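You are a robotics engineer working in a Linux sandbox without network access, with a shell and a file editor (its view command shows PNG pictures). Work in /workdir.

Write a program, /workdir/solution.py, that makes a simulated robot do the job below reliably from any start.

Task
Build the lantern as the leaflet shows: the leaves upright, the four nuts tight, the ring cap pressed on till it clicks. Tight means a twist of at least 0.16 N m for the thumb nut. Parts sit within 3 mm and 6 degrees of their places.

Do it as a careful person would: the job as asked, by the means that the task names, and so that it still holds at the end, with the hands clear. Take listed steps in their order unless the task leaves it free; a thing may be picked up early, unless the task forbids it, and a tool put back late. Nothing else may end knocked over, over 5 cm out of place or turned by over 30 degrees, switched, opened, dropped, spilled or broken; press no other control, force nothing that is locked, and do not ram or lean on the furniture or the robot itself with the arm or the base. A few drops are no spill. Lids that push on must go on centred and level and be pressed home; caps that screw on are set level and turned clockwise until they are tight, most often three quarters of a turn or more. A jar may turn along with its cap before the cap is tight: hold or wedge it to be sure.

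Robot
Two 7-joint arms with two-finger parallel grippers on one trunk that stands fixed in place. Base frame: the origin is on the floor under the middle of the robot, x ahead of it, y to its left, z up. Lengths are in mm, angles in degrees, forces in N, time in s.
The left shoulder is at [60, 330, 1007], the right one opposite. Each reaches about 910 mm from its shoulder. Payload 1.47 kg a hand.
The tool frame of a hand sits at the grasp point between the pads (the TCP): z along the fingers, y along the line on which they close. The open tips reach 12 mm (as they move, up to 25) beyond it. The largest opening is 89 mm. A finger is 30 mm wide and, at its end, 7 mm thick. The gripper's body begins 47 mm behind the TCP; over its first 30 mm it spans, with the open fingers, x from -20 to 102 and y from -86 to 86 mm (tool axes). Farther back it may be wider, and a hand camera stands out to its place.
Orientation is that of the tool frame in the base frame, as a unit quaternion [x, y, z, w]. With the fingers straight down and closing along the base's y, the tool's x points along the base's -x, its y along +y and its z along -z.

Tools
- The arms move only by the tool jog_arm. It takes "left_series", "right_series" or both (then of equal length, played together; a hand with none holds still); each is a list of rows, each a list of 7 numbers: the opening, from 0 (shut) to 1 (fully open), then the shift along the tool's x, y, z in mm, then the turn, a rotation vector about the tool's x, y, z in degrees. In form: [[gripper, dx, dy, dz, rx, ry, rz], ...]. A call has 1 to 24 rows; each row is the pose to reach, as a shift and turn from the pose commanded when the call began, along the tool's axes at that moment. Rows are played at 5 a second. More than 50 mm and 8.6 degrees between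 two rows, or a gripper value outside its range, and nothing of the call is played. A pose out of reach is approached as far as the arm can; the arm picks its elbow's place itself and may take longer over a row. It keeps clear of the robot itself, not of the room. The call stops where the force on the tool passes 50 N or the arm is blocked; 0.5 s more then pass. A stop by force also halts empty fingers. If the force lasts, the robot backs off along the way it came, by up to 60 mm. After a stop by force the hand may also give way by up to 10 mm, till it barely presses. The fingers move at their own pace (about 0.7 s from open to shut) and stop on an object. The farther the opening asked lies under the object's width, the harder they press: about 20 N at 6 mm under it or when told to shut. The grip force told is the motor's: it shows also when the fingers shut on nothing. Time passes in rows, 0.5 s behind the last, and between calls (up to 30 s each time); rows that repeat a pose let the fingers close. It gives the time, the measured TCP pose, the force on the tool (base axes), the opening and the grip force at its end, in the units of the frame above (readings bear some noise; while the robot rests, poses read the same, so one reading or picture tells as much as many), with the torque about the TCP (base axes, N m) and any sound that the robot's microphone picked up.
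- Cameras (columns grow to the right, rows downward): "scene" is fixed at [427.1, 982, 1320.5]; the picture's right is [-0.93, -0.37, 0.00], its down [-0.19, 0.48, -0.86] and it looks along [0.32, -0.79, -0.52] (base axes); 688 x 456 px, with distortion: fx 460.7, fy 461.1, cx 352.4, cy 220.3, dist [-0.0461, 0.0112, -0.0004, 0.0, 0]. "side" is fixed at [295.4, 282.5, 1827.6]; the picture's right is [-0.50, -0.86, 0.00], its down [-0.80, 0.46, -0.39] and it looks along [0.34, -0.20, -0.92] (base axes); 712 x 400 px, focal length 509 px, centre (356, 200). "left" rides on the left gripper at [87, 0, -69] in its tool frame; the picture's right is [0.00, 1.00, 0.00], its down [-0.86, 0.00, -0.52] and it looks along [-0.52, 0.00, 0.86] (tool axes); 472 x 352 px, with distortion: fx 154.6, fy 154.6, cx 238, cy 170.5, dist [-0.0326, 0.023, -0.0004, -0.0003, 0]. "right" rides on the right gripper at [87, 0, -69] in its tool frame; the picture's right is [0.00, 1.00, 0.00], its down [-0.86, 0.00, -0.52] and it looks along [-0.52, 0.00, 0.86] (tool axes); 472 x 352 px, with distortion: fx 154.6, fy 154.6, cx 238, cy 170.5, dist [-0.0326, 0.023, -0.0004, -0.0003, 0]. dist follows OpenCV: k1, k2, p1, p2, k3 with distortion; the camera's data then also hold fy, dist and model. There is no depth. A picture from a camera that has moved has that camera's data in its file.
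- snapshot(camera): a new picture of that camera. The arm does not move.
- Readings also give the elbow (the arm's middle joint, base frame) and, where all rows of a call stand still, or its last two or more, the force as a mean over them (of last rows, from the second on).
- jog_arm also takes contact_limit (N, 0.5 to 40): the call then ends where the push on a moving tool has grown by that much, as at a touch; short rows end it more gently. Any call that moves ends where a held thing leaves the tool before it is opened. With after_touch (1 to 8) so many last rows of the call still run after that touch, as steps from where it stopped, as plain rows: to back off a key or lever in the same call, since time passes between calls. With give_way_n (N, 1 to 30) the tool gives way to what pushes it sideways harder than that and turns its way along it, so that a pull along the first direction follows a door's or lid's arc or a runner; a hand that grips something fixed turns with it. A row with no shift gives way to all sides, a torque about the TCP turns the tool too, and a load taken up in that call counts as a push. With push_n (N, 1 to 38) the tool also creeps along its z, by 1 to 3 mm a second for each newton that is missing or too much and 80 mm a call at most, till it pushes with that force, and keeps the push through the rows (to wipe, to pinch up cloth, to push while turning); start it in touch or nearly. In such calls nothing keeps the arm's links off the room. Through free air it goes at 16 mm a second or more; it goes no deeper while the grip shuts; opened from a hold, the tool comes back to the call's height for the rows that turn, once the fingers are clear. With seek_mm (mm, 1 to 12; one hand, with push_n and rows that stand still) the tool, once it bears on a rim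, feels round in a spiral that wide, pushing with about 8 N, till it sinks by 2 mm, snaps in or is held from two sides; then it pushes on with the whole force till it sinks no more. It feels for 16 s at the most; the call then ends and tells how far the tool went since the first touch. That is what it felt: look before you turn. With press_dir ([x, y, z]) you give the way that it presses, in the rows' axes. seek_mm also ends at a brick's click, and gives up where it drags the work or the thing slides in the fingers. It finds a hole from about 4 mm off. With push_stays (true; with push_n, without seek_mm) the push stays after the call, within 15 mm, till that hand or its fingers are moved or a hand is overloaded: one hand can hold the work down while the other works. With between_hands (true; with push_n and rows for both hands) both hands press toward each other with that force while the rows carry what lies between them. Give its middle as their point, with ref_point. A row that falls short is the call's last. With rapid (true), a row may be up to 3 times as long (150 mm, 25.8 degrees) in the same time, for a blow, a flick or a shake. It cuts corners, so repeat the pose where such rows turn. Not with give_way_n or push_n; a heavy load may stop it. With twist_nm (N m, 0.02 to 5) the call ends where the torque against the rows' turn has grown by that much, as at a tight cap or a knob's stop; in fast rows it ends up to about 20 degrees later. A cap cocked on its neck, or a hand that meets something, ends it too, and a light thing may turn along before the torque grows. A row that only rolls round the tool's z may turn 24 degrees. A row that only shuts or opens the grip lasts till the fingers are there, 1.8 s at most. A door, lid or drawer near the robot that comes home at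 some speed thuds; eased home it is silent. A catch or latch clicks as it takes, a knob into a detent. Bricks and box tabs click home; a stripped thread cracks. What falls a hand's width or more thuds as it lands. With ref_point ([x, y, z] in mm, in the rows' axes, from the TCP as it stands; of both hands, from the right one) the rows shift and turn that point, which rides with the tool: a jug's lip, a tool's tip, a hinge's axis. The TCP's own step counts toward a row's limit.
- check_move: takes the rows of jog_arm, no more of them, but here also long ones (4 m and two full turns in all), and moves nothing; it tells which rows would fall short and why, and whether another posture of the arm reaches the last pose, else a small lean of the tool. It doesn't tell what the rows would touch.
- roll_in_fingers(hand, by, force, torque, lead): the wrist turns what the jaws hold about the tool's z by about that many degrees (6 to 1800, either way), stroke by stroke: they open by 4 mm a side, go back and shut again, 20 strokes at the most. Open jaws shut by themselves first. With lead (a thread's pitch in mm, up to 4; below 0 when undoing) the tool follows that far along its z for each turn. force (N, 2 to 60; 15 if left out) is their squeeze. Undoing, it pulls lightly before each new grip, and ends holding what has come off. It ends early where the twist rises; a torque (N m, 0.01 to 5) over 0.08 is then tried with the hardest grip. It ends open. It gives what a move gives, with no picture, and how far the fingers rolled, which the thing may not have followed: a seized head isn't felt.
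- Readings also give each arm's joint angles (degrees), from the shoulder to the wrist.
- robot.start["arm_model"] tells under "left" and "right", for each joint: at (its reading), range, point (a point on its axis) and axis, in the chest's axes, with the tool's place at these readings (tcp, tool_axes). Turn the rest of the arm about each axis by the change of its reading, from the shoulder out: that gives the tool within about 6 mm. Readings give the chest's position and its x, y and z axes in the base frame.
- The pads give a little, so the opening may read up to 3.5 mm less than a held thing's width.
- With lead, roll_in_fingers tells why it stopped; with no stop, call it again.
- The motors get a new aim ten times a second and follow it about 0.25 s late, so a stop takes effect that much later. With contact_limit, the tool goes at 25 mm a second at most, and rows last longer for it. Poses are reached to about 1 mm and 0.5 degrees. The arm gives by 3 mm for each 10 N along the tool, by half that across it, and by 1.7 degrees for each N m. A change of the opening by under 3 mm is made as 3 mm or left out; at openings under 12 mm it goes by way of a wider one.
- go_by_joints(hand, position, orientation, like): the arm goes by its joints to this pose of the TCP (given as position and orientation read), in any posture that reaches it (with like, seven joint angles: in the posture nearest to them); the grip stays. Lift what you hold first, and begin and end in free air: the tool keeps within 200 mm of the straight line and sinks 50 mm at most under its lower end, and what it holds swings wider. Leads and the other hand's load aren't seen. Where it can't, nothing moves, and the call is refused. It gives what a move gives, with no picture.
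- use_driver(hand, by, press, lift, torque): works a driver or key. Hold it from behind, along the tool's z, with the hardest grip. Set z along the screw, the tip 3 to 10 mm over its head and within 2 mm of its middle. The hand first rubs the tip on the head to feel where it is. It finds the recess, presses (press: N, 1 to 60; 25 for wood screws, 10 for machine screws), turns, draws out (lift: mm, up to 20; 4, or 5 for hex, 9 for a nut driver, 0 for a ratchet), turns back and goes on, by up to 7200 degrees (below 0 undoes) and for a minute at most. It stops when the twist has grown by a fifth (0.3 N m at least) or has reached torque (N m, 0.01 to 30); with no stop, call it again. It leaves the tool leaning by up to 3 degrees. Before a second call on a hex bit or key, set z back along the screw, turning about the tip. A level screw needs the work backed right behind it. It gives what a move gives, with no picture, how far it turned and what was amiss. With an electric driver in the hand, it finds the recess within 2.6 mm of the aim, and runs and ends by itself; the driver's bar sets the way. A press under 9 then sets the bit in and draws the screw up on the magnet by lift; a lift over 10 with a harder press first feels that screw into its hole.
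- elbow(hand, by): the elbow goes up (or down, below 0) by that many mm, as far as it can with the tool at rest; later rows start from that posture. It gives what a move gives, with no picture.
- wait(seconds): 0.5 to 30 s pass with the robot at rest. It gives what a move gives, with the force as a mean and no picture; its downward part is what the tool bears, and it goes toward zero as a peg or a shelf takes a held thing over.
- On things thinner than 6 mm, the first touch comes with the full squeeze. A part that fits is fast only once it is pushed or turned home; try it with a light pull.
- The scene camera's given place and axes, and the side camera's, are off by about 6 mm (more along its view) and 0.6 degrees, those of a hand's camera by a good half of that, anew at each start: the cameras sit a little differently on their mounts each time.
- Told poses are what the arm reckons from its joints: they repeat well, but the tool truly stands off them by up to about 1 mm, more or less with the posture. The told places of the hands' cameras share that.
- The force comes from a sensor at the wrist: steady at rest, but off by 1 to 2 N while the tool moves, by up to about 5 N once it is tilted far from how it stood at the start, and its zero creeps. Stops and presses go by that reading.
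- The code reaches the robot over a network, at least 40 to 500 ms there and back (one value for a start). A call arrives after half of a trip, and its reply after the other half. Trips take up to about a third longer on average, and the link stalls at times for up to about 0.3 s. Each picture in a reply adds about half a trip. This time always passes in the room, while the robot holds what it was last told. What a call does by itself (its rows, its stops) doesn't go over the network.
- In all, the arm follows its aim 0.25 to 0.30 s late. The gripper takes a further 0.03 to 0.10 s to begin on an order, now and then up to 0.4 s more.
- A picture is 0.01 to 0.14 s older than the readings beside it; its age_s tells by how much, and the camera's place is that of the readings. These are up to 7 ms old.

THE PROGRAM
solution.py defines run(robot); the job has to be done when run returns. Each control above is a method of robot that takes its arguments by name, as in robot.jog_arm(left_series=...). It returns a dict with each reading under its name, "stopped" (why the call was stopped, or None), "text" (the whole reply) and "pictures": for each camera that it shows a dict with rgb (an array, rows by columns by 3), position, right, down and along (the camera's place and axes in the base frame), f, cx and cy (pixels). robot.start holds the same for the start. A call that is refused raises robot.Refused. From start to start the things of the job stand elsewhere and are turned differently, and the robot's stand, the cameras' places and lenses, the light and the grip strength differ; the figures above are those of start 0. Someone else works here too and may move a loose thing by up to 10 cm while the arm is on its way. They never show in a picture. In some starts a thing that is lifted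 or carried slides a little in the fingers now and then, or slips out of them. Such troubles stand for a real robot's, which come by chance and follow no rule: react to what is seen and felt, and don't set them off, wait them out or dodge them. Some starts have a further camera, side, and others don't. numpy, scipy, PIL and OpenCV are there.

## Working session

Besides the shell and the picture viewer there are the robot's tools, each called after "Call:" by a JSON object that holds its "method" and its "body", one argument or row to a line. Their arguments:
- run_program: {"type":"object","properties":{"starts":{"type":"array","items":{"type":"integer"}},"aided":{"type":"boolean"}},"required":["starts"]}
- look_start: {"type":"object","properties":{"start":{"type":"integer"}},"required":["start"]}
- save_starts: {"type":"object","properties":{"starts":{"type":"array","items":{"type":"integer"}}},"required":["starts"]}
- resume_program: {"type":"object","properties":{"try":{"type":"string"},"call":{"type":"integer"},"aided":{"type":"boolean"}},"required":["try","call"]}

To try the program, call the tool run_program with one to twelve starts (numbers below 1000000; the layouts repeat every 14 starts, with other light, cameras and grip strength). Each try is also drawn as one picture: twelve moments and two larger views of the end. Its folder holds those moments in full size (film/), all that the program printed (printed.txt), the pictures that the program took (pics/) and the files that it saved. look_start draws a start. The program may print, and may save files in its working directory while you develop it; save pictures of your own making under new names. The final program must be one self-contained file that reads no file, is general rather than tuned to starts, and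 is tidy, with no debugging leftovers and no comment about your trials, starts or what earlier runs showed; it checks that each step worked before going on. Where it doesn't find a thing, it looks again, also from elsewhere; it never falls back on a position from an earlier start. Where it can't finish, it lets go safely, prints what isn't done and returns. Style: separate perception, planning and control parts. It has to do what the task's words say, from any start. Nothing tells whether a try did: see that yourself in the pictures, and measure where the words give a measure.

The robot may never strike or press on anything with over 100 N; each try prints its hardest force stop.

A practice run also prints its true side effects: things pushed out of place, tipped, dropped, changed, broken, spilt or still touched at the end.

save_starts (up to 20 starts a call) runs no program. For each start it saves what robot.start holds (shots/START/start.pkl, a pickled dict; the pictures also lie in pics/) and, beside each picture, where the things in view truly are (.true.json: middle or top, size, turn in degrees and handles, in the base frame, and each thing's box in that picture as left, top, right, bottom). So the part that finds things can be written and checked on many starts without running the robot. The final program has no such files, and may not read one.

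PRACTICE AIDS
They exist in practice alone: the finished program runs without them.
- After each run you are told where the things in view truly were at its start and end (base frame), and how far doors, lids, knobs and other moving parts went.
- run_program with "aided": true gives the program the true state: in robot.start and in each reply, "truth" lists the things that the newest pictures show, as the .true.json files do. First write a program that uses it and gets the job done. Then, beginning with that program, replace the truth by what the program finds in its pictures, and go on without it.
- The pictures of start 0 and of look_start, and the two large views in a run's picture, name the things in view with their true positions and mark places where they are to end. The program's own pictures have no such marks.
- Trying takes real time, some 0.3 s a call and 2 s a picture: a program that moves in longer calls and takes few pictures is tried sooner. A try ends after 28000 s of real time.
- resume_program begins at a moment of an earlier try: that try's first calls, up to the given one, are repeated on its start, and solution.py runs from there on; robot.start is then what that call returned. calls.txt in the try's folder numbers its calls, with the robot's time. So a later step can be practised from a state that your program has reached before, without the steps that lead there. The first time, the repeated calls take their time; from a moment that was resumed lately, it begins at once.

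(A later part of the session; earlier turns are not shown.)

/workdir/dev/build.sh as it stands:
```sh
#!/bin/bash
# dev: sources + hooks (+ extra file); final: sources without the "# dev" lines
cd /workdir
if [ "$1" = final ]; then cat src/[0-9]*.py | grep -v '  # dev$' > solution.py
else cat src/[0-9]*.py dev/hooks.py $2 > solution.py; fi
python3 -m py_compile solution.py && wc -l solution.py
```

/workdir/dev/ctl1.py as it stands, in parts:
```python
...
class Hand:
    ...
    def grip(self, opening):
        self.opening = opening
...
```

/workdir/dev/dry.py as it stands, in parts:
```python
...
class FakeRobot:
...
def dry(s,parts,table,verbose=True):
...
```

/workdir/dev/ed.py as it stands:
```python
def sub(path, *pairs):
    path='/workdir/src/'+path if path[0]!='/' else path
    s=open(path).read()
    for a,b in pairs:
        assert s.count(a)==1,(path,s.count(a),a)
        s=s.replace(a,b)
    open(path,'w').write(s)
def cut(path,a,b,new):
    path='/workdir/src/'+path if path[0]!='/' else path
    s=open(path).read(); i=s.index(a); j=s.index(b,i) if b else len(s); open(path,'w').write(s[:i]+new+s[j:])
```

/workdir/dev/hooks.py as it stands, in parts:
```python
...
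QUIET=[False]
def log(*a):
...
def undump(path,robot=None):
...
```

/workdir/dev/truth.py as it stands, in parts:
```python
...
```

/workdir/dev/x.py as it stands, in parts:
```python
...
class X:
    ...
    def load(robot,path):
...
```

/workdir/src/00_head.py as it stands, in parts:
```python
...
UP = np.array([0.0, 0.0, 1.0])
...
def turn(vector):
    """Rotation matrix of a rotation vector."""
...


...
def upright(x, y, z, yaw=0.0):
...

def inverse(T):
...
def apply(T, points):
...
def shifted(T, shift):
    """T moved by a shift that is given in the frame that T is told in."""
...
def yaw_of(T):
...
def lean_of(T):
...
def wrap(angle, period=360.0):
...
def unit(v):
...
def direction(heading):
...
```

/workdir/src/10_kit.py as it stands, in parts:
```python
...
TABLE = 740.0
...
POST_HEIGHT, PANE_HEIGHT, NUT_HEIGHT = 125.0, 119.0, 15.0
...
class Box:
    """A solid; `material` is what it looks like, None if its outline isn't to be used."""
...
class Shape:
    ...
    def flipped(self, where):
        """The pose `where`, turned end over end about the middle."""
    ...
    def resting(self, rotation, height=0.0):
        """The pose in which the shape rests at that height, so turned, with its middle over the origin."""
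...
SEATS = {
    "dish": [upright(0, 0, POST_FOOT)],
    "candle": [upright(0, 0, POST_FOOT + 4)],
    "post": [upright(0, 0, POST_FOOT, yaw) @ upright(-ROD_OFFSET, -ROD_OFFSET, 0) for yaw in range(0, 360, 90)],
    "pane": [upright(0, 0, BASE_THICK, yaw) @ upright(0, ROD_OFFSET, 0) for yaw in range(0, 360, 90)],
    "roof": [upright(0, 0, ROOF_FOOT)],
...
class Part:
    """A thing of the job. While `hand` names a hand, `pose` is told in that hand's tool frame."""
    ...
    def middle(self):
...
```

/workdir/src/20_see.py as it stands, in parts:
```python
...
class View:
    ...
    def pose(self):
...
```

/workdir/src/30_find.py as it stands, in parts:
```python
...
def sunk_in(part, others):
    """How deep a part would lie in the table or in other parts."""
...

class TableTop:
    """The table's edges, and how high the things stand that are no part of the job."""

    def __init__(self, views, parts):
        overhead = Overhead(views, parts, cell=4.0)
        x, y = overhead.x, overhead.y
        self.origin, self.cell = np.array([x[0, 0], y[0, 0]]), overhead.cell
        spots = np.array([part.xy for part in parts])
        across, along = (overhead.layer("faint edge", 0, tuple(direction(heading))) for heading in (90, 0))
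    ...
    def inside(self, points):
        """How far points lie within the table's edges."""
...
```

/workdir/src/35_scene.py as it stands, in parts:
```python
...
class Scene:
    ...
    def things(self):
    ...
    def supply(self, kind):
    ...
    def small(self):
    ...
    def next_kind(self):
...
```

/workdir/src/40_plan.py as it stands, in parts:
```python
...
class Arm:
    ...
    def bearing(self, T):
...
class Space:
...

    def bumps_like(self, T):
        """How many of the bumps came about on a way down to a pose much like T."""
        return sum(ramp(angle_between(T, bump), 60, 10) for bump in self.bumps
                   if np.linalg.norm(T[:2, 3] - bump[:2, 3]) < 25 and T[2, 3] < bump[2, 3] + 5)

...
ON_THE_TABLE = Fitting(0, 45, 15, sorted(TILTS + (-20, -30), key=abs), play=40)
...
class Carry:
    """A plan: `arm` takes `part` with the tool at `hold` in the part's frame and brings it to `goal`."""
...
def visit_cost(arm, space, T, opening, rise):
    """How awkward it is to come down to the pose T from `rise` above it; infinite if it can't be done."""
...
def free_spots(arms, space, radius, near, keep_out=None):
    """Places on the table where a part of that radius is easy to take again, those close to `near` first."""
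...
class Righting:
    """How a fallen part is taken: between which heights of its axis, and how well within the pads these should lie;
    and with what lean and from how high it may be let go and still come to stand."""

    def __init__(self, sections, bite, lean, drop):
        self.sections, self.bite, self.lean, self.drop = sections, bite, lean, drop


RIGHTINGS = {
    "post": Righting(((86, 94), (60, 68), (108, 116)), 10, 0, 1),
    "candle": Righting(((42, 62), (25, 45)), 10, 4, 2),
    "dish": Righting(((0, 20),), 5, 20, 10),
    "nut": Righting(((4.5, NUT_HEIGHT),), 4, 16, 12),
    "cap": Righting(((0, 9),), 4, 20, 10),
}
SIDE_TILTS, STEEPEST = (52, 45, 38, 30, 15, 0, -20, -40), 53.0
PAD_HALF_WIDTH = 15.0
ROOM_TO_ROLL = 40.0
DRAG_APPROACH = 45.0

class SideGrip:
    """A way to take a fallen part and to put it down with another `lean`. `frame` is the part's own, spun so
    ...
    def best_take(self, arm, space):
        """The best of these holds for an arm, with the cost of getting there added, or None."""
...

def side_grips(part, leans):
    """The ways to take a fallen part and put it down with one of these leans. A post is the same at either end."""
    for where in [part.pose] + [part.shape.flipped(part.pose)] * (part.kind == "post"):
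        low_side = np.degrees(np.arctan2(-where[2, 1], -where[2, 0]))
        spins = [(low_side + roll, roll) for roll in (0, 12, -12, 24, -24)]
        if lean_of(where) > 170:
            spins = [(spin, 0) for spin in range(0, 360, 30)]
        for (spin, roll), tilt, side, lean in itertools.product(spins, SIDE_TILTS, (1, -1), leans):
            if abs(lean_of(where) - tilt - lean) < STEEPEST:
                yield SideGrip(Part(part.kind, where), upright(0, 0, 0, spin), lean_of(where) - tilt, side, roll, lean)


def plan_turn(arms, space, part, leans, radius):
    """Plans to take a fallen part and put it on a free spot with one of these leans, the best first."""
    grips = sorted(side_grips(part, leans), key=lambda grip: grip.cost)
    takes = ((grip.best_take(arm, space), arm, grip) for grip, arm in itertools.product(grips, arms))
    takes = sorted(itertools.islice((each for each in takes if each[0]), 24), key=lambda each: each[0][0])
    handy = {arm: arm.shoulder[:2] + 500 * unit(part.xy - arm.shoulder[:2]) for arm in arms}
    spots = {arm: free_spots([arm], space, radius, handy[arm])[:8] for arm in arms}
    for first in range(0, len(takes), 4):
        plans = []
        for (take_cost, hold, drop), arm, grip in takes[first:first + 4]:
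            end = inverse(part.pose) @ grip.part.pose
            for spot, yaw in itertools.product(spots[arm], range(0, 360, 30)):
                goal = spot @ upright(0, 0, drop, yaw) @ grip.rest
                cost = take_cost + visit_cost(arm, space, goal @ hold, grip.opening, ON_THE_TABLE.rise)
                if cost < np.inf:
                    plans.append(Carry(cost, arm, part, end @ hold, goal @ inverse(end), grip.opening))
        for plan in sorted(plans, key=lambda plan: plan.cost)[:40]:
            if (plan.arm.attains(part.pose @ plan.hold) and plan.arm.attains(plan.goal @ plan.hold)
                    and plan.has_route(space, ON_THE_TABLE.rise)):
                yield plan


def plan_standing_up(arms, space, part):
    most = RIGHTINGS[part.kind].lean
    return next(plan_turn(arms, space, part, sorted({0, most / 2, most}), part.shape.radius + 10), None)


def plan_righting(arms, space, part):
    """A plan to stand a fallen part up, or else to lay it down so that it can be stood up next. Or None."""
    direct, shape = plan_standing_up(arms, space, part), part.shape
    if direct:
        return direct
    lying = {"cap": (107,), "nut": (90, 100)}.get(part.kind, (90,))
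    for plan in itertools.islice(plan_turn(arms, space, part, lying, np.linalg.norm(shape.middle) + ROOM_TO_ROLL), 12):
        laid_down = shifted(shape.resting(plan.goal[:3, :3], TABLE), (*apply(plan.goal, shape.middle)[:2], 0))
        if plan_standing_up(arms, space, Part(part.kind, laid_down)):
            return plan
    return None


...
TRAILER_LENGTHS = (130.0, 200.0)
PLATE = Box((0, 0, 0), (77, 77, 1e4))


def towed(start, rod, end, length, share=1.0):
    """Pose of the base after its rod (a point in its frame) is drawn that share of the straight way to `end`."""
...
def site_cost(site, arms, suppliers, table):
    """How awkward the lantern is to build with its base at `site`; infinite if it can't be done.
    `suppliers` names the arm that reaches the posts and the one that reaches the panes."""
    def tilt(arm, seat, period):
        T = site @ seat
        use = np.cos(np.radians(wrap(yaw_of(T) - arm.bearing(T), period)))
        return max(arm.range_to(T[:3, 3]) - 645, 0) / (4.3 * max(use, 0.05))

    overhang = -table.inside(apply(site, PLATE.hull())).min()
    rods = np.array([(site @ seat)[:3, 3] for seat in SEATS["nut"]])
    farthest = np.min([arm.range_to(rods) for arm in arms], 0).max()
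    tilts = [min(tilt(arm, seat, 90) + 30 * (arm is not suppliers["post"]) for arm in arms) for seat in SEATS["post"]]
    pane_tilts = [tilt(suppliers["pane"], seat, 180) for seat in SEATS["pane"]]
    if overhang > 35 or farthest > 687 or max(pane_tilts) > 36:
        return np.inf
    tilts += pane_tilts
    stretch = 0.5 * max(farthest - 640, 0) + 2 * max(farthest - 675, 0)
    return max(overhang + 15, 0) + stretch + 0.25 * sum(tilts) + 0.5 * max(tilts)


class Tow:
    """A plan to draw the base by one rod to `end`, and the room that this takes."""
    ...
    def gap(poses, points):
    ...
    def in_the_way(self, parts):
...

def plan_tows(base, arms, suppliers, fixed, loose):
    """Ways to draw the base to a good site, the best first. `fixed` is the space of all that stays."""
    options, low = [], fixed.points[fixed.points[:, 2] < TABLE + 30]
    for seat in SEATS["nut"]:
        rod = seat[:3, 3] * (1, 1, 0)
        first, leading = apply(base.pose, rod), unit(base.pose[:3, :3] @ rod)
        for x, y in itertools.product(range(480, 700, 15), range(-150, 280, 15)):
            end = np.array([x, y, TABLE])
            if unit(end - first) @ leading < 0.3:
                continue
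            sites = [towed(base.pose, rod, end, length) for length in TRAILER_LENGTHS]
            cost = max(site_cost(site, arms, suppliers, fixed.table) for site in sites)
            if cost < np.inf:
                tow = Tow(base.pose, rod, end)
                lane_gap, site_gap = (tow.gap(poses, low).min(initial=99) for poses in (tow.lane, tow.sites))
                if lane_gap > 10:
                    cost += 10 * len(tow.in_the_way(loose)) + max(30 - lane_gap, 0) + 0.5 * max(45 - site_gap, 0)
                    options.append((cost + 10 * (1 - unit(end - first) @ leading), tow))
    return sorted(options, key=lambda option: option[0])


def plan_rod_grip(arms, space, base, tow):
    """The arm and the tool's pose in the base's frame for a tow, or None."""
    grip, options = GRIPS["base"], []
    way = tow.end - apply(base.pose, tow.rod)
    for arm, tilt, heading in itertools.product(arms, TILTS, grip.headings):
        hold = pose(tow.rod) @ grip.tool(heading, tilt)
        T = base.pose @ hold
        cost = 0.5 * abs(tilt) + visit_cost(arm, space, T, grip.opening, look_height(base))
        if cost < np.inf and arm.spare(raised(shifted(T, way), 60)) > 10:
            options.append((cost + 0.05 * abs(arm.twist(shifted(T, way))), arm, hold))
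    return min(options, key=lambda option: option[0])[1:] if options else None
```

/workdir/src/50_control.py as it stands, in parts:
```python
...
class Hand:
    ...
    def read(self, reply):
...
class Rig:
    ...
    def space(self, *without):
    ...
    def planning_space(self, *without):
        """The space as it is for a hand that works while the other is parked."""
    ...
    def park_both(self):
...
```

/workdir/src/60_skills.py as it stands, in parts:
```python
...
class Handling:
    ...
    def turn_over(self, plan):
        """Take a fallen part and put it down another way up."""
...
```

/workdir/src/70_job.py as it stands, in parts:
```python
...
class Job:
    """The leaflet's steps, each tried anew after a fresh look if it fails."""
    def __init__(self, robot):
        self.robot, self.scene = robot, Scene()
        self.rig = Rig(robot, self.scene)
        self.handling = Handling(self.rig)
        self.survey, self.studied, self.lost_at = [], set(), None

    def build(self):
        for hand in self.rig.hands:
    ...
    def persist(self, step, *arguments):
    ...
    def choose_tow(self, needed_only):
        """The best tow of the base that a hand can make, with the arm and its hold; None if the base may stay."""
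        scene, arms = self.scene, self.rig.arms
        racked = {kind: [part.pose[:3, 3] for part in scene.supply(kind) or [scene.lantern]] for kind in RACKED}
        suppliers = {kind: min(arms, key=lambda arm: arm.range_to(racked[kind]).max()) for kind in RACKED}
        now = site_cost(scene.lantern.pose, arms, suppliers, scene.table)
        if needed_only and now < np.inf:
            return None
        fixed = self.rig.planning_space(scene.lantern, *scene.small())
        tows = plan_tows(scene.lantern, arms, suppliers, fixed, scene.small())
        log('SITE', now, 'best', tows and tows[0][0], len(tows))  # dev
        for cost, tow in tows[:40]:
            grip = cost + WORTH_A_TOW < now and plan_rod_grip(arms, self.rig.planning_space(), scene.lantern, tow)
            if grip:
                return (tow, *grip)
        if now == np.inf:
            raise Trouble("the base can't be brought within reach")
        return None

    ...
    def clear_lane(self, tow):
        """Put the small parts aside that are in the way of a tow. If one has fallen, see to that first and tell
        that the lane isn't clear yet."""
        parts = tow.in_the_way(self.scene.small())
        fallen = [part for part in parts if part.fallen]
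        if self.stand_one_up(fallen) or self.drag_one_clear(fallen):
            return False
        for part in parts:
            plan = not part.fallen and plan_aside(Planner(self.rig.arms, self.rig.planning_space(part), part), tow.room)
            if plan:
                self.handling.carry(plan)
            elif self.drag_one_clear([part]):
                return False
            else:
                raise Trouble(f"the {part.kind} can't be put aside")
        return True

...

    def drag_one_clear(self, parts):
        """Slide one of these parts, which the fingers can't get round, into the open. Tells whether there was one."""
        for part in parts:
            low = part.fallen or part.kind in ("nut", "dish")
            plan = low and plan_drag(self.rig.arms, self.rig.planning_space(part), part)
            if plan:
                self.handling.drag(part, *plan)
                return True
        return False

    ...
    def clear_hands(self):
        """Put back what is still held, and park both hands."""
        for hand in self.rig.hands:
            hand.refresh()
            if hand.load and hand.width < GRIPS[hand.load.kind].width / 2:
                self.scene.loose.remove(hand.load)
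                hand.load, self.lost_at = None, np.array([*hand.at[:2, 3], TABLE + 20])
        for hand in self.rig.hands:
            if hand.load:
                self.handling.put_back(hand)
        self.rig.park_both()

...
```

```bash
cd /workdir; cp -r src dev/old/src_v9; cat > /tmp/e2.py <<'EOF'
exec(open('dev/ed.py').read())
sub('40_plan.py',
("""PLATE = Box((0, 0, 0), (77, 77, 1e4))
""","""PLATE = Box((0, 0, 0), (77, 77, 1e4))
UNFIT = 1000.0
"""),
("""    \"\"\"How awkward the lantern is to build with its base at `site`; infinite if it can't be done.
""","""    \"\"\"How awkward the lantern is to build with its base at `site`; UNFIT or more if it can't be done there.
"""),
("""    if overhang > 35 or farthest > 687 or max(pane_tilts) > 36:
        return np.inf
    tilts += pane_tilts
""","""    excess = max(overhang - 35, farthest - 687, min(max(pane_tilts) - 36, 30))
    if excess > 0:
        return UNFIT + 10 * excess if overhang < 50 else np.inf
    tilts += pane_tilts
"""))
cut('40_plan.py','def plan_tows(','def plan_rod_grip(','''def tow_ends(base, cost_of):
    """Triples of (the cost of the worst site that may come of it, rod, end) for the tows in which the rod leads."""
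    for seat in SEATS["nut"]:
        rod = seat[:3, 3] * (1, 1, 0)
        first, leading = apply(base.pose, rod), unit(base.pose[:3, :3] @ rod)
        for x, y in itertools.product(range(480, 700, 5), range(-150, 280, 15)):
            end = np.array([x, y, TABLE])
            lead = unit(end - first) @ leading
            if lead > 0.3:
                cost = max(cost_of(towed(base.pose, rod, end, length)) for length in TRAILER_LENGTHS)
                yield cost + 10 * (1 - lead), rod, end


def plan_tows(base, cost_of, fixed, loose):
    """Ways to draw the base to a site that `cost_of` rates well, as pairs of (cost, tow), the best first.
    `fixed` is the space of all that stays."""
    options, low = [], fixed.points[fixed.points[:, 2] < TABLE + 30]
    for cost, rod, end in sorted(tow_ends(base, cost_of), key=lambda each: each[0]):
        if cost == np.inf or len(options) == 400:
            break
        tow = Tow(base.pose, rod, end)
        lane_gap, site_gap = (tow.gap(poses, low).min(initial=99) for poses in (tow.lane, tow.sites))
        if lane_gap > 10:
            cost += 10 * len(tow.in_the_way(loose)) + max(30 - lane_gap, 0) + 0.5 * max(45 - site_gap, 0)
            options.append((cost, tow))
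    return sorted(options, key=lambda option: option[0])


''')
sub('70_job.py',
("""        now = site_cost(scene.lantern.pose, arms, suppliers, scene.table)
        if needed_only and now < np.inf:
""","""        cost_of = lambda site: site_cost(site, arms, suppliers, scene.table)
        now = cost_of(scene.lantern.pose)
        if needed_only and now < UNFIT:
"""),
("plan_tows(scene.lantern, arms, suppliers, fixed, scene.small())","plan_tows(scene.lantern, cost_of, fixed, scene.small())"),
("for cost, tow in tows[:40]:","for cost, tow in tows[:120]:"),
("        if now == np.inf:\n","        if now >= UNFIT:\n"))
EOF
python3 /tmp/e2.py; grep -n "def cut" -A8 dev/ed.py; grep -c "def plan_rod_grip" src/40_plan.py
cat > dev/st_tow.py <<'EOF'
"""Tow loop with random trailer lengths and table edges."""
exec(open('/workdir/dev/dry.py').read().split("if __name__")[0])
QUIET[0]=True; rng=np.random.default_rng(int(sys.argv[2]))
for run in sys.argv[3:]:
  for n in range(int(sys.argv[1])):
    cks=sorted(glob.glob(f'/workdir/runs/{run}/v001_stock.pkl')); sc=undump(cks[0])['scene']
    job=Job(FakeRobot(int(run.split('start')[1]))); job.scene=job.rig.scene=sc
    sc.table.front=(sc.table.front[0]+rng.uniform(-3,4)*(n>0),sc.table.front[1]); out=[]; t0=time.time()
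    sc.lantern.pose=sc.lantern.pose@upright(*rng.uniform(-2,2,2),0,rng.uniform(-1,1))
    try:
        for k in range(6):
            c=job.choose_tow(k>0)
            if not c: break
            tow=c[0]; gone=tow.in_the_way(sc.small()); sc.loose=[p for p in sc.loose if p not in gone]
            sc.lantern.pose=shifted(towed(sc.lantern.pose,tow.rod,tow.end,rng.uniform(110,330)),(*rng.normal(0,1.5,2),0))
            out.append('%s%d(%d,%d,%d)'%(c[1].side[0],len(gone),*sc.lantern.xy,yaw_of(sc.lantern.pose)%90))
        else: out.append('TOO MANY')
    except Trouble as e: out.append('FAIL')
    print(run,'%.0f'%sc.table.front[0],'%.0fs'%(time.time()-t0),*out,flush=True)
EOF
export OMP_NUM_THREADS=1; timeout 550 python3 dev/st_tow.py 12 0 029_start120
```

```text
8:def cut(path,a,b,new):
9-    path='/workdir/src/'+path if path[0]!='/' else path
10-    s=open(path).read(); i=s.index(a); j=s.index(b,i) if b else len(s); open(path,'w').write(s[:i]+new+s[j:])
1
029_start120 533 17s l4(607,61,44)
029_start120 535 23s l4(603,45,45) l0(611,97,43)
029_start120 534 23s l4(605,57,43) l0(610,96,42)
029_start120 537 22s l4(606,48,46) l0(613,97,43)
029_start120 536 22s l4(609,48,46) l0(613,100,44)
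029_start120 535 23s l4(606,58,43) l0(611,98,42)
029_start120 536 23s l4(609,56,43) l0(611,100,42)
029_start120 537 23s l4(608,47,47) l0(615,100,44)
029_start120 537 23s l4(607,46,46) l0(611,96,43)
029_start120 537 24s l4(606,50,47) l0(614,98,45)
029_start120 537 22s l4(607,48,46) l0(610,99,43)
029_start120 537 22s l4(606,45,45) l0(613,99,43)
```

```bash
cd /workdir; export OMP_NUM_THREADS=1; timeout 570 python3 dev/st_tow.py 2 1 028_start112 028_start113 029_start114 029_start115 029_start116 029_start117 029_start118 029_start119 029_start121 029_start122 029_start123 029_start124 029_start125
```

```text
028_start112 482 13s l3(601,122,36)
028_start112 482 13s l3(600,132,43)
028_start113 478 10s l3(586,143,73)
028_start113 477 10s l3(579,154,82)
029_start114 481 18s l4(583,57,30)
029_start114 484 17s r4(580,54,20)
029_start115 479 17s l4(587,47,47)
029_start115 482 15s l4(586,48,46)
029_start116 478 17s l3(582,31,45)
029_start116 480 17s l3(578,31,47)
029_start117 480 13s l2(596,106,23)
029_start117 483 14s l2(603,106,26)
029_start118 480 11s l3(597,181,24)
029_start118 479 11s l3(592,179,23)
029_start119 480 8s r0(548,-60,85)
029_start119 480 8s r0(564,-46,87)
029_start121 480 14s l1(592,150,11)
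029_start121 480 13s l1(594,154,12)
029_start122 479 12s l2(601,118,64)
029_start122 482 14s l2(595,129,74)
029_start123 480 9s l3(577,38,73)
029_start123 483 9s l3(576,36,72)
029_start124 479 13s l1(579,59,54)
029_start124 483 14s l1(580,62,56)
029_start125 534 17s l4(603,96,28)
029_start125 534 23s l4(600,93,25) l0(603,102,25)
```

```bash
cd /workdir; grep -n "LOST" -A60 runs/029_start115/log.txt | grep -v "confirm\|  off\|stopped\|  roll" | sed -n 1,26p | cut -c1-170; echo; grep -n "LOST" -A90 runs/029_start118/log.txt | grep "LOST\|EXAM\|PICK\|STOCK" | cut -c1-170;  grep "sighting post" runs/029_start118/log.txt | sort -k9 | awk '$NF>0.4' | cut -c1-100
```

```text
265-TROUBLE Trouble('the pane has left the fingers')
266-== c11 fit_one ('pane',) t 1064.8
277-  sighting pane [684.37 226.36 811.54   4.63] score 0.79 sup 0.87
278-  sighting pane [684.37 226.37 811.54   4.63] score 0.78 sup 0.87
279-  sighting pane [684.37 226.37 811.52   4.63] score 0.73 sup 0.87
280-  sighting pane [684.36 226.4  811.56   4.6 ] score 0.84 sup 0.75
281-  sighting pane [684.37 226.38 811.55   4.62] score 0.82 sup 0.75
282-  sighting pane [684.37 226.36 811.54   4.63] score 0.70 sup 0.87
283-  sighting pane [684.51 226.5  813.33   4.78] score 0.69 sup 0.81
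284-  sighting pane [684.36 226.37 811.52   4.62] score 0.72 sup 0.75
285-  sighting pane [695.56 246.83 813.67  21.47] score 0.36 sup 0.35
286-  sighting pane [663.87 233.   827.14  12.58] score 0.36 sup 0.32
287-  sighting pane [710.98 231.61 818.95  22.22] score 0.35 sup 0.23
288-  sighting pane [657.05 221.81 805.5    0.08] score 0.37 sup 0.20
289-  sighting pane [709.63 230.82 817.5    0.08] score 0.36 sup 0.18
290-  sighting pane [709.74 230.83 817.5    0.09] score 0.36 sup 0.18
291-EXAMINE pane [684.6  226.21 811.52] lean 5
295-  sighting pane [684.55 226.07 811.32   4.66] score 0.80 sup 0.84
296-  sighting pane [684.54 226.06 811.23   4.65] score 0.79 sup 0.84
297-  sighting pane [684.51 226.08 811.52   4.66] score 0.88 sup 0.73
298-  sighting pane [684.51 226.08 811.52   4.66] score 0.87 sup 0.73
299-  sighting pane [684.54 226.06 811.22   4.65] score 0.74 sup 0.84
300-  sighting pane [684.54 226.06 811.22   4.65] score 0.69 sup 0.84
301-  sighting pane [684.54 226.06 811.23   4.65] score 0.66 sup 0.84
302-  sighting pane [684.51 226.04 811.07   4.62] score 0.70 sup 0.73
303-  sighting pane [695.9  249.39 813.38  26.05] score 0.40 sup 0.30

186:LOST r t 667.7 [ 681.1 -234.   987.2] d [-0.14 -0.13  0.08] F [ 0.5  0.2 -0.1] M [-0.02  0.09  0.03] w 0.0 stopped in row 5 (right hand): the held thing left the tool
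219-EXAMINE post [ 742.88 -243.64  763.3 ] lean 80
235-STOCK base [596.43 189.97 740.    -0.    -0.    19.15] {} t 769.9
236-PICK post [ 801.11 -263.5 ] right cost 64 head -14 -> -90 tilt 50 to [ 540. -390.  740.]
  sighting post [ 742.68 -243.61  763.33   79.94] score 0.59 sup 0.54
  sighting post [ 731.59 -239.88  765.73   79.78] score 0.60 sup 0.47
  sighting post [ 742.83 -243.6   763.35   79.91] score 0.74 sup 0.66
  sighting post [ 742.91 -243.74  763.16   79.83] score 0.76 sup 0.66
  sighting post [ 540.12 -394.33  802.42    0.15] score 0.78 sup 0.85
  sighting post [ 742.85 -243.61  763.3    79.94] score 0.79 sup 0.66
  sighting post [ 742.94 -243.74  763.09   79.88] score 0.84 sup 0.66
  sighting post [ 540.18 -394.03  802.44    0.14] score 0.90 sup 0.87
  sighting post [ 687.22 -297.95  808.4     0.17] score 1.02 sup 0.58
  sighting post [ 613.84 -306.05  808.4     0.32] score 1.16 sup 0.73
  sighting post [ 680.37 -232.31  808.4     0.18] score 1.18 sup 0.63
  sighting post [ 606.89 -240.39  808.4     0.23] score 1.24 sup 0.80
  sighting post [ 769.89 -252.87  758.1    80.3 ] score 0.57 sup 0.46
  sighting post [ 540.07 -394.4   802.4     0.2 ] score 1.21 sup 0.97
  sighting post [ 540.12 -394.41  802.4     0.2 ] score 1.22 sup 0.95
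  sighting post [761.12 386.91 751.79  89.99] score 0.57 sup 0.41
  sighting post [761.14 387.36 751.47  90.11] score 0.58 sup 0.43
```

```bash
cd /workdir; grep -n "^class SideGrip" -A24 src/40_plan.py; grep -n "def flipped" -A4 src/10_kit.py; grep -n "def resting" -A6 src/10_kit.py; grep -n "flipped" src/*.py; grep -n "def fallen" -A3 src/10_kit.py; ls dev/*.py | paste -sd' '
```

```text
364:class SideGrip:
365-    """A way to take a fallen part and to put it down with another `lean`. `frame` is the part's own, spun so
366-    that the fingers close along its y and come from its -x side, `swing` off its axis; `side` is 1 with the
367-    camera on the +x side and -1 with it opposite. The closing line is off the level by `roll`."""
368-
369-    def __init__(self, part, frame, swing, side, roll, lean):
370-        self.part, self.how, self.width = part, RIGHTINGS[part.kind], GRIPS[part.kind].width
371-        self.axes = frame @ tool_pose((0, 0, 0), 90 - 90 * side, side * swing)
372-        self.rest = part.shape.resting(turn((0, lean, 0)) @ frame[:3, :3].T)
373-        self.opening = min(GRIPS[part.kind].opening + 0.6 * abs(roll), FULL_OPENING)
374-        self.cost = 0.4 * abs(roll) + 0.2 * abs(swing - lean) + 0.5 * (lean if lean < 45 else 0)
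375-
376-    def holds(self):
377-        """Triples of (cost, the tool's pose in the part's frame, by how much the part drops when it is let go)
378-        for the firmest holds at which the fingers clear the table and what else the part may lie on."""
379-        part, how = self.part, self.how
380-        shifts = np.array([(aside, 0, bite) for aside in range(-14, 15) for bite in range(-3, 18)], float)
381-        fingers = np.vstack([finger.hull() for gap in (self.opening, self.width) for finger in finger_solids(gap)])
382-        hand = gripper_solids(self.opening) + [HAND_CAMERA]
383-        skin = apply(part.pose, part.shape.skin)
384-        for rank, section in enumerate(how.sections):
385-            tips = shifted(self.axes, np.mean(section) * UP)
386-            tool = tips @ pose(-tip_reach(self.width) * UP)
387-            line = apply(inverse(tips), np.linspace(*section, 9)[:, None] * UP)[None] - shifts[:, None]
388-            firmness = ramp(np.minimum(PAD_HALF_WIDTH - np.abs(line[..., 0]), -line[..., 2]), 0, how.bite).mean(1)
163:    def flipped(self, where):
164-        """The pose `where`, turned end over end about the middle."""
165-        return where @ pose(self.middle, turn(180 * direction(45))) @ pose(-self.middle)
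166-
167-    def resting(self, rotation, height=0.0):
167:    def resting(self, rotation, height=0.0):
168-        """The pose in which the shape rests at that height, so turned, with its middle over the origin."""
169-        T = pose(rotation=rotation) @ pose(-self.middle)
170-        return raised(T, height - apply(T, self.hull)[:, 2].min())
171-
172-    def joined(self, other, seat):
173-        """This shape with another one mounted on it, at right angles."""
src/10_kit.py:163:    def flipped(self, where):
src/30_find.py:347:    ways = Part(part.kind, part.pose), Part(part.kind, part.shape.flipped(part.pose))
src/40_plan.py:414:    for where in [part.pose] + [part.shape.flipped(part.pose)] * (part.kind == "post"):
271:    def fallen(self):
272-        return not self.hand and lean_of(self.pose) > (45 if self.kind == "pane" else 15)
273-
dev/crops.py dev/ctl1.py dev/drops.py dev/dry.py dev/e1.py dev/e2.py dev/e3.py dev/e4.py dev/e5.py dev/e6.py dev/e_drop.py dev/e_right.py dev/e_servo.py dev/e_shaken.py dev/ed.py dev/exp_common.py dev/falls.py dev/gauge_dump.py dev/geo.py dev/geo2.py dev/gv.py dev/hooks.py dev/kin0.py dev/lib0.py dev/load.py dev/measure.py dev/mont.py dev/raw.py dev/sheet.py dev/st_d.py dev/st_g.py dev/st_near.py dev/st_tow.py dev/sum.py dev/t_dish.py dev/t_hand.py dev/t_hand2.py dev/t_hollow.py dev/t_part.py dev/t_right.py dev/t_search.py dev/t_seat.py dev/t_seat2.py dev/t_site.py dev/t_tex.py dev/t_wick.py dev/test_find.py dev/test_gauge.py dev/test_site.py dev/truth.py dev/util0.py dev/vis1.py dev/x.py
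```

```bash
cd /workdir; cat > /tmp/e3.py <<'EOF'
exec(open('dev/ed.py').read())
cut('40_plan.py','def side_grips(','def plan_turn(','''def side_grips(part, leans):
    """The ways to take a fallen part and put it down with one of these leans."""
    low_side, lean_now = np.degrees(np.arctan2(-part.pose[2, 1], -part.pose[2, 0])), lean_of(part.pose)
    spins = [(low_side + roll, roll) for roll in (0, 12, -12, 24, -24)]
    if lean_now > 170:
        spins = [(spin, 0) for spin in range(0, 360, 30)]
    for (spin, roll), tilt, side, lean in itertools.product(spins, SIDE_TILTS, (1, -1), leans):
        if abs(lean_now - tilt - lean) < STEEPEST:
            yield SideGrip(part, upright(0, 0, 0, spin), lean_now - tilt, side, roll, lean)


''')
sub('40_plan.py',
("""            end = inverse(part.pose) @ grip.part.pose
""",""),
("Carry(cost, arm, part, end @ hold, goal @ inverse(end), grip.opening)","Carry(cost, arm, part, hold, goal, grip.opening)"))
sub('30_find.py',("class TableTop:",'''def likely_poses(part, landing):
    """The poses that a fallen part may have, the likelier first. A post looks alike at both ends; it comes down
    on its foot, so that is mostly the end which lies nearer to the place of its `landing`."""
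    poses = [part.pose] + [part.shape.flipped(part.pose)] * (part.kind == "post")
    return sorted(poses, key=lambda T: np.linalg.norm(T[:2, 3] - landing[:2]))


class TableTop:'''))
cut('70_job.py','''        for part in parts:
            eligible =''','    def drag_one_clear','''        for part in [part for part in parts if part.fallen and part.kind in RIGHTINGS]:
            for where in likely_poses(part, self.foot_side):
                part.pose = where
                plan = plan_righting(self.rig.arms, self.rig.planning_space(part), part)
                if plan:
                    self.handling.turn_over(plan)
                    self.foot_side = apply(plan.goal, -200 * UP)
                    return True
        return False

''')
sub('70_job.py',
("        self.survey, self.studied, self.lost_at = [], set(), None\n",
 "        self.survey, self.studied, self.lost_at = [], set(), None\n        self.foot_side = np.zeros(3)\n"),
("""np.array([*hand.at[:2, 3], TABLE + 20])
""","""np.array([*hand.at[:2, 3], TABLE + 20])
                self.foot_side = self.lost_at
"""))
EOF
python3 /tmp/e3.py; cat > dev/st_post.py <<'EOF'
"""Righting plans for a post that lies somewhere, foot toward where it was lost."""
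exec(open('/workdir/dev/load.py').read())
QUIET[0]=True; rng=np.random.default_rng(int(sys.argv[2]))
def describe(arms,sp,p):
    t0=time.time(); plan=plan_righting(arms,sp,p)
    if not plan: return 'NONE %.0fs'%(time.time()-t0)
    return '%s %s c%.0f at(%d,%d) %.0fs'%('direct' if lean_of(plan.goal)<45 else 'two-step',plan.arm.side[0],plan.cost,*apply(plan.goal,p.shape.middle)[:2],time.time()-t0)
for spec in sys.argv[3:]:
    run,ck=spec.split(':'); job=undump(f'/workdir/runs/{run}/c{int(ck):02d}.pkl'); sc=job.scene; arms=job.rig.arms
    p=sc.supply('post')[0]; first=p.pose; real=p.fallen
    for n in range(int(sys.argv[1])):
        while True:
            land=first[:3,3]+rng.uniform(0,1)**2*(sc.lantern.pose[:3,3]-first[:3,3])*.5; h=rng.uniform(0,360)
            p.pose=shifted(p.shape.resting(turn((0,0,h))@turn((0,90,0)),TABLE),(*(land+rng.uniform(50,160)*direction(h))[:2],0))
            if sc.table.inside(apply(p.pose,p.shape.hull)).min()>3 and sunk_in(p,[t for t in sc.things() if t is not p])<.5: break
        sp=job.rig.planning_space(p); a=describe(arms,sp,p); p.pose=p.shape.flipped(p.pose)
        print(run,p.middle[:2].round(),'top toward %4d'%wrap(h),'|',a,*(['| flipped:',describe(arms,sp,p)] if a[0]=='N' else []),flush=True)
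EOF
grep "== c.*post" runs/029_start11[5689]/log.txt | awk -F: '!s[$1]++' ; export OMP_NUM_THREADS=1; timeout 560 python3 dev/st_post.py 7 0 029_start118:6 029_start115:5 029_start119:5
```

```text
runs/029_start115/log.txt:== c04 fit_one ('post',) t 491.4
runs/029_start116/log.txt:== c04 fit_one ('post',) t 441.1
runs/029_start118/log.txt:== c05 fit_one ('post',) t 605.2
runs/029_start119/log.txt:== c04 fit_one ('post',) t 388.9
029_start118 [ 554. -145.] top toward -113 | direct r c46 at(540,-390) 3s
029_start118 [568. -50.] top toward  107 | NONE 2s | flipped: direct r c40 at(540,-390) 2s
029_start118 [700.  33.] top toward   41 | NONE 1s | flipped: direct r c27 at(540,-390) 3s
029_start118 [704.  55.] top toward   45 | NONE 1s | flipped: direct r c23 at(540,-390) 2s
029_start118 [540. -32.] top toward  137 | direct l c24 at(540,450) 2s
029_start118 [568.  -5.] top toward  105 | NONE 2s | flipped: direct r c32 at(540,-390) 3s
029_start118 [ 546. -181.] top toward -113 | direct r c28 at(540,-390) 2s
029_start115 [ 711. -330.] top toward   -7 | NONE 0s | flipped: NONE 1s
029_start115 [ 727. -334.] top toward   -4 | NONE 1s | flipped: NONE 1s
029_start115 [ 660. -330.] top toward   -3 | NONE 0s | flipped: NONE 1s
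029_start115 [ 737. -334.] top toward  -14 | NONE 0s | flipped: NONE 1s
029_start115 [ 720. -531.] top toward  -41 | NONE 1s | flipped: NONE 1s
029_start115 [ 538. -315.] top toward  120 | direct l c42 at(540,450) 2s
029_start115 [ 567. -535.] top toward -113 | direct r c26 at(540,-540) 2s
029_start119 [ 636. -161.] top toward   35 | NONE 1s | flipped: direct r c58 at(540,-255) 1s
029_start119 [ 723. -118.] top toward   39 | NONE 1s | flipped: direct r c25 at(540,-360) 2s
029_start119 [687. -69.] top toward   45 | NONE 2s | flipped: NONE 2s
029_start119 [ 536. -364.] top toward -132 | direct r c24 at(540,-255) 3s
029_start119 [ 535. -349.] top toward -128 | direct r c24 at(540,-255) 3s
029_start119 [ 546. -261.] top toward -144 | direct r c23 at(540,-255) 3s
029_start119 [ 631. -162.] top toward   48 | NONE 1s | flipped: NONE 2s
```

```bash
cd /workdir; cat > dev/x.py <<'EOF'
exec(open('/workdir/dev/load.py').read())
QUIET[0]=True
for run,ck,xy,h in (('029_start118',6,(700,33),41),('029_start119',5,(723,-118),39),('029_start115',5,(720,-531),-41),('029_start115',5,(711,-330),-7)):
    job=undump(f'/workdir/runs/{run}/c{int(ck):02d}.pkl'); sc=job.scene; arms=job.rig.arms; p=sc.supply('post')[0]
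    p.pose=shifted(p.shape.resting(turn((0,0,h))@turn((0,90,0)),TABLE),(*xy,0)); sp=job.rig.planning_space(p)
    print(run,xy,'spots',[[tuple(s[:2,3].astype(int).tolist()) for s in free_spots([a],sp,r,p.xy)[:3]] for a in arms for r in (102,72)])
    takes=[(g.best_take(a,sp),a) for g in side_grips(p,(90,)) for a in arms]; print(' takes',[(a.side[0],int(t[0])) for t,a in takes if t][:12])
    for pl in itertools.islice(plan_turn(arms,sp,p,(90,),72),8):
        print('  ',pl.arm.side[0],int(pl.cost),apply(pl.goal,p.shape.middle)[:2].round(),int(np.degrees(np.arctan2(pl.goal[1,2],pl.goal[0,2]))),end=';')
    print()
EOF
python3 dev/x.py
```

```text
029_start118 (700, 33) spots [[], [], [], []]
 takes [('l', 16), ('l', 17), ('r', 15), ('l', 17), ('l', 18), ('r', 21), ('l', 23), ('r', 31), ('l', 31), ('l', 32), ('l', 21), ('l', 23)]

029_start119 (723, -118) spots [[], [], [], [(705, 120), (585, 645), (660, 645)]]
 takes [('r', 10), ('r', 15), ('r', 15), ('r', 19), ('r', 21), ('r', 35), ('r', 30), ('r', 34), ('r', 22), ('r', 56), ('r', 32), ('r', 41)]

029_start115 (720, -531) spots [[], [], [], [(675, 525), (600, 525), (720, 510)]]
 takes [('r', 8), ('r', 19), ('r', 22), ('r', 52), ('r', 28), ('r', 64), ('r', 33)]

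029_start115 (711, -330) spots [[], [], [], [(675, 525), (600, 525), (720, 510)]]
 takes [('r', 13), ('r', 32), ('r', 42)]
```

```bash
cd /workdir; cat > /tmp/e4.py <<'EOF'
exec(open('dev/ed.py').read())
sub('40_plan.py',
("""    def bumps_like(self, T):""","""    def room_for(self, shape, where):
        \"\"\"The least gap between a shape at this pose and the things or the table's edges.\"\"\"
        local = apply(inverse(where), self.points)
        gaps = [solid.gap(local).min(initial=40) for solid in shape.solids]
        return min(*gaps, self.table.inside(apply(where, shape.hull)).min())

    def bumps_like(self, T):"""),
("""    and with what lean and from how high it may be let go and still come to stand.\"\"\"

    def __init__(self, sections, bite, lean, drop):
        self.sections, self.bite, self.lean, self.drop = sections, bite, lean, drop
""","""    with what lean and from how high it may be let go and still come to stand; and, if it has to be laid down
    anew first, with what leans it lies and how much room it needs to roll.\"\"\"

    def __init__(self, sections, bite, lean, drop, lying=(90,), room=55):
        self.sections, self.bite, self.lean, self.drop = sections, bite, lean, drop
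        self.lying, self.room = lying, room
"""),
("(108, 116)), 10, 0, 1),","(108, 116)), 10, 0, 1, room=10),"),
("((4.5, NUT_HEIGHT),), 4, 16, 12),","((4.5, NUT_HEIGHT),), 4, 16, 12, (90, 100), 40),"),
("((0, 9),), 4, 20, 10),","((0, 9),), 4, 20, 10, (107,), 40),"),
("((0, 20),), 5, 20, 10),","((0, 20),), 5, 20, 10, room=25),"),
("ROOM_TO_ROLL = 40.0\n",""),
('''def plan_turn(arms, space, part, leans, radius):
    """Plans to take a fallen part and put it on a free spot with one of these leans, the best first."""
''','''def plan_turn(arms, space, part, leans, room):
    """Plans to take a fallen part and put it on a free spot with one of these leans, the best first.
    It is easiest to take again with its top toward the arm."""
'''),
("free_spots([arm], space, radius, handy[arm])[:8]","free_spots([arm], space, part.shape.radius + room, handy[arm])[:8]"),
("""                cost = take_cost + visit_cost(arm, space, goal @ hold, grip.opening, ON_THE_TABLE.rise)
                if cost < np.inf:
                    plans.append(Carry(cost, arm, part, hold, goal, grip.opening))
""","""                cost = take_cost + visit_cost(arm, space, goal @ hold, grip.opening, ON_THE_TABLE.rise)
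                if cost < np.inf and space.room_for(part.shape, goal) > 15:
                    top_away = direction(arm.bearing(goal)) @ goal[:3, 2]
                    plans.append(Carry(cost + 15 * top_away, arm, part, hold, goal, grip.opening))
"""),
("sorted({0, most / 2, most}), part.shape.radius + 10), None)","sorted({0, most / 2, most}), 10), None)"),
("""    direct, shape = plan_standing_up(arms, space, part), part.shape
""","""    direct, shape, how = plan_standing_up(arms, space, part), part.shape, RIGHTINGS[part.kind]
"""),
("""    lying = {"cap": (107,), "nut": (90, 100)}.get(part.kind, (90,))
    for plan in itertools.islice(plan_turn(arms, space, part, lying, np.linalg.norm(shape.middle) + ROOM_TO_ROLL), 12):
""","""    for plan in itertools.islice(plan_turn(arms, space, part, how.lying, how.room), 20):
"""))
EOF
python3 /tmp/e4.py; python3 - <<'EOF'
exec(open('/workdir/dev/load.py').read())
for k in RIGHTINGS: s=Part(k,np.eye(4)).shape; print(k,s.radius,np.linalg.norm(s.middle)+40,s.radius+RIGHTINGS[k].room)
EOF
export OMP_NUM_THREADS=1; timeout 560 python3 dev/st_post.py 7 0 029_start118:6 029_start115:5 029_start119:5
```

```text
post 16.54629867976521 102.4 26.54629867976521
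candle 20.6 75.0 75.6
dish 26.8 50.0 51.8
nut 11.4 49.75 51.4
cap 24.9 56.35 64.9
029_start118 [ 554. -145.] top toward -113 | direct r c46 at(540,-390) 3s
029_start118 [568. -50.] top toward  107 | two-step r c-9 at(735,-390) 12s
029_start118 [700.  33.] top toward   41 | two-step l c7 at(645,30) 12s
029_start118 [704.  55.] top toward   45 | two-step l c4 at(645,30) 12s
029_start118 [540. -32.] top toward  137 | direct l c24 at(540,450) 3s
029_start118 [568.  -5.] top toward  105 | two-step r c-2 at(690,-390) 12s
029_start118 [ 546. -181.] top toward -113 | direct r c28 at(540,-390) 2s
029_start115 [ 711. -330.] top toward   -7 | two-step r c4 at(630,-540) 4s
029_start115 [ 727. -334.] top toward   -4 | two-step r c3 at(585,-540) 5s
029_start115 [ 660. -330.] top toward   -3 | NONE 0s | flipped: NONE 1s
029_start115 [ 737. -334.] top toward  -14 | two-step r c5 at(585,-540) 5s
029_start115 [ 720. -531.] top toward  -41 | two-step r c-1 at(585,-540) 6s
029_start115 [ 538. -315.] top toward  120 | direct l c42 at(540,450) 2s
029_start115 [ 567. -535.] top toward -113 | direct r c26 at(540,-540) 2s
029_start119 [ 636. -161.] top toward   35 | two-step r c11 at(570,-390) 8s
029_start119 [ 723. -118.] top toward   39 | two-step r c1 at(570,-390) 9s
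029_start119 [687. -69.] top toward   45 | two-step r c-3 at(570,-390) 10s
029_start119 [ 536. -364.] top toward -132 | direct r c24 at(540,-255) 3s
029_start119 [ 535. -349.] top toward -128 | direct r c24 at(540,-255) 3s
029_start119 [ 546. -261.] top toward -144 | direct r c23 at(540,-255) 3s
029_start119 [ 631. -162.] top toward   48 | two-step r c21 at(615,-390) 8s
```

```bash
cd /workdir; sed -i 's/(107,), 40),/(107,), 32),/' src/40_plan.py; cat dev/e_right.py; echo ------; cat dev/e_drop.py | head -50; grep -n "== c0[67]" runs/029_start118/log.txt; awk '$0 ~ /66[5-9]\.|67[0-2]\./' runs/029_start118/calls.txt | cut -c1-150 | head
```

```text
import glob
def old_job(robot):
    for f in glob.glob('/workdir/runs/019_start*/log.txt'):
        last=[l for l in open(f) if l.startswith('== c01')]
        if last and abs(float(last[0].split()[-1])-robot.start['t'])<0.06:
            job=undump(f.replace('log.txt','c01.pkl'),robot); log('RESUMED',f)
            for p in job.scene.things(): p.shape=SHAPES[p.kind]
            if int(f[-10:-8]) in (71,76,81): job.scene.open_seats['cap']=[]; job.scene.loose=[p for p in job.scene.loose if p.kind!='cap']
            return job
def run(robot):
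    try:
        job=old_job(robot); sc=job.scene
        job.take_stock()
        for kind in SEATS:
            if sc.lacking(kind): log('GIVE UP ON',kind); sc.open_seats[kind]=sc.open_seats[kind][sc.lacking(kind):]
        for kind in ('candle','cap','post','nut'):
            for _ in range(4):
                fallen=[p for p in sc.supply(kind) if p.fallen]
                if not fallen: break
                try:
                    if not job.stand_one_up(fallen) and not job.drag_one_clear(fallen): log('NO PLAN',kind); break
                except Trouble as e: log('TROUBLE',e)
                job.take_stock()
        job.survey=[]; checkpoint(job,'righted',())
    except Exception: log(traceback.format_exc()); raise
------

def drop_on_way(hand,poses,k):
    hand.play(poses[:max(k-3,0)]) if k>3 else None
    batch=poses[max(k-3,0):k+2]; back=inverse(hand.aim); n=min(k,3); op=GRIPS[hand.load.kind].opening
    rows=[[0 if i<n else op/FULL_OPENING,*(back@T)[:3,3].tolist(),*turn_vector(back@T).tolist()] for i,T in enumerate(batch)]
    hand.read(hand.robot.jog_arm(**{hand.side+'_series':rows})); hand.aim=hand.at; hand.opening=op
def run(robot):
    job=Job(robot); rig,sc,hd=job.rig,job.scene,job.handling; rng=np.random.default_rng(int(abs(robot.start['left_position'][0])*10+abs(robot.start['pictures']['left']['rgb']).sum()))
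    try:
        for hand in rig.hands: hand.swing_to(hand.arm.park)
        job.take_stock(); lost=[]
        for kind in ('post','pane','nut','candle','cap','nut'):
            try:
                plan=None; parts=sc.supply(kind)
                for part in [parts[i] for i in rng.permutation(len(parts))]:
                    pl=Planner(rig.arms,rig.planning_space(part),part)
                    for _ in range(12):
                        plan=plan or pl.carry(upright(rng.uniform(560,620),rng.uniform(0,150),TABLE+215,rng.uniform(0,360)),Fitting(0,10,90))
                    if plan: break
                if not plan: continue
                hand=hd.pick(plan); route=rig.route(hand,hand.arm.within_reach(plan.goal@plan.hold),(10,2))[0]
                poses=hand.steps(route,42.0); k=min(int(rng.integers(1,10) if kind=='pane' else rng.integers(4,11)),len(poses)-2)
                drop_on_way(hand,poses,k)
                log('DROP',kind,k,hand.at[:3,3]); lost.append((kind,hand.at[:3,3])); sc.loose.remove(hand.load); hand.load=None; rig.park(hand)
            except Trouble as e:
                log('TROUBLE',kind,e)
                for h in rig.hands:
                    if h.load: sc.loose.remove(h.load); h.load=None
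                job.clear_hands()
        views=rig.survey(); T={}
        pack=lambda vs:[(v.camera,v.reply['pictures'][v.camera.name],v.tools,v.openings) for v in vs]
        close=[rig.look_round(np.array([*xyz[:2],TABLE+20]),3,rig.hands) for k,xyz in lost[:2]]
        job.clear_hands()
        tr={tuple(np.round(t['centre'],-1))+(t['name'],):t for v in views+sum(close,[]) for t in v.reply['truth']}
        dump(dict(scene=sc,views=pack(views),close=[pack(c) for c in close],lost=lost,truth=list(tr.values())),'drops.pkl',robot)
        job.survey=[]; checkpoint(job,'dropped',())
    except Exception: log(traceback.format_exc()); raise
188:== c06 fit_one ('post',) t 669.0
320:== c07 fit_one ('post',) t 1130.2
266 666.1 s jog_arm
267 667.7 s jog_arm
268 669.0 s wait
269 670.3 s wait
270 671.6 s wait
651 1665.8 s go_by_joints
652 1667.1 s wait
653 1672.9 s jog_arm
```

```bash
cd /workdir; cat > dev/e_resume.py <<'EOF'

import glob
def old_job(robot):
    for f in sorted(glob.glob('/workdir/runs/0*_start*/log.txt'))[::-1]:
        for l in open(f):
            if l.startswith('== c') and abs(float(l.split()[-1])-robot.start['t'])<0.06:
                job=undump(f.replace('log.txt',l.split()[1]+'.pkl'),robot)
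                if np.abs(job.rig.hands[0].at[:3,3]-robot.start['right_position']).max()>3: continue
                log('RESUMED',f,l.strip()); job.survey=[]
                for k,v in (('foot_side',np.zeros(3)),): job.__dict__.setdefault(k,v)
                job.handling.__dict__.setdefault('doubted',[])
                for h in job.rig.hands: h.__dict__.setdefault('bumps',[])
                return job
def run(robot):
    try:
        job=old_job(robot); kind=job.scene.next_kind()
        while job.scene.next_kind()==kind: job.persist(job.fit_one,kind)
        job.rig.park_both()
    except Exception: log(traceback.format_exc()); raise
EOF
dev/build.sh dev dev/e_resume.py; for r in 028_start101 027_start102; do t=$(grep -A2 -m1 "^LOST r" runs/$r/log.txt | grep "== c" | awk '{print $NF}'); echo $r $t $(grep " $t s" runs/$r/calls.txt); done
```

```text
2820 solution.py
028_start101 670.6 307 670.6 s wait
027_start102 699.3 302 699.3 s wait
```

Call:
{"method": "resume_program", "body": {
  "try": "029_start118",
  "call": 268
}}

```text
start 118: the program ran to its end; ended at 2455 s after 596 calls; force stops 0; side effects: none; picture: runs/030_start118/film.png
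truly, at the start (base frame, mm): lantern base middle [726.0, 140.0, 822.0], turned -74.0 degrees; candle dish middle [638.0, 295.0, 750.0], turned 79.0 degrees; lantern candle middle [565.0, 483.0, 778.0], turned -20.0 degrees; corner post middle [607.0, -240.0, 808.0], turned 96.0 degrees; leaf pane middle [679.0, 523.0, 805.0], turned 31.0 degrees; corner post middle [614.0, -305.0, 808.0], turned 96.0 degrees; leaf pane middle [703.0, 482.0, 805.0], turned 31.0 degrees; corner post middle [680.0, -232.0, 808.0], turned 96.0 degrees; leaf pane middle [728.0, 441.0, 805.0], turned 31.0 degrees; corner post middle [687.0, -298.0, 808.0], turned 96.0 degrees; leaf pane middle [753.0, 399.0, 805.0], turned 31.0 degrees; lantern roof middle [676.0, -98.0, 774.0], turned 82.0 degrees; ring cap middle [565.0, 629.0, 767.0], turned -81.0 degrees; thumb nut middle [508.0, 528.0, 748.0], turned -2.0 degrees; thumb nut middle [537.0, 227.0, 748.0], turned -57.0 degrees; thumb nut middle [570.0, 157.0, 748.0], turned 118.0 degrees
truly, at the end (base frame, mm): lantern base middle [596.0, 190.0, 822.0], turned -71.0 degrees; candle dish middle [596.0, 190.0, 767.0], turned 97.0 degrees; lantern candle middle [596.0, 190.0, 799.0], turned -75.0 degrees; corner post middle [632.0, 264.0, 819.0], turned -161.0 degrees; leaf pane middle [679.0, 523.0, 805.0], turned 31.0 degrees; corner post middle [560.0, 117.0, 819.0], turned 19.0 degrees; leaf pane middle [703.0, 482.0, 805.0], turned 31.0 degrees; corner post middle [522.0, 226.0, 819.0], turned 19.0 degrees; leaf pane middle [728.0, 441.0, 805.0], turned 31.0 degrees; corner post middle [670.0, 155.0, 819.0], turned 109.0 degrees; leaf pane middle [753.0, 399.0, 805.0], turned 31.0 degrees; lantern roof middle [676.0, -98.0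, 774.0], turned 82.0 degrees; ring cap middle [565.0, 629.0, 767.0], turned -81.0 degrees; thumb nut middle [508.0, 528.0, 748.0], turned -2.0 degrees; thumb nut middle [524.0, 361.0, 748.0], turned -109.0 degrees; thumb nut middle [525.0, 30.0, 748.0], turned 133.0 degrees
```

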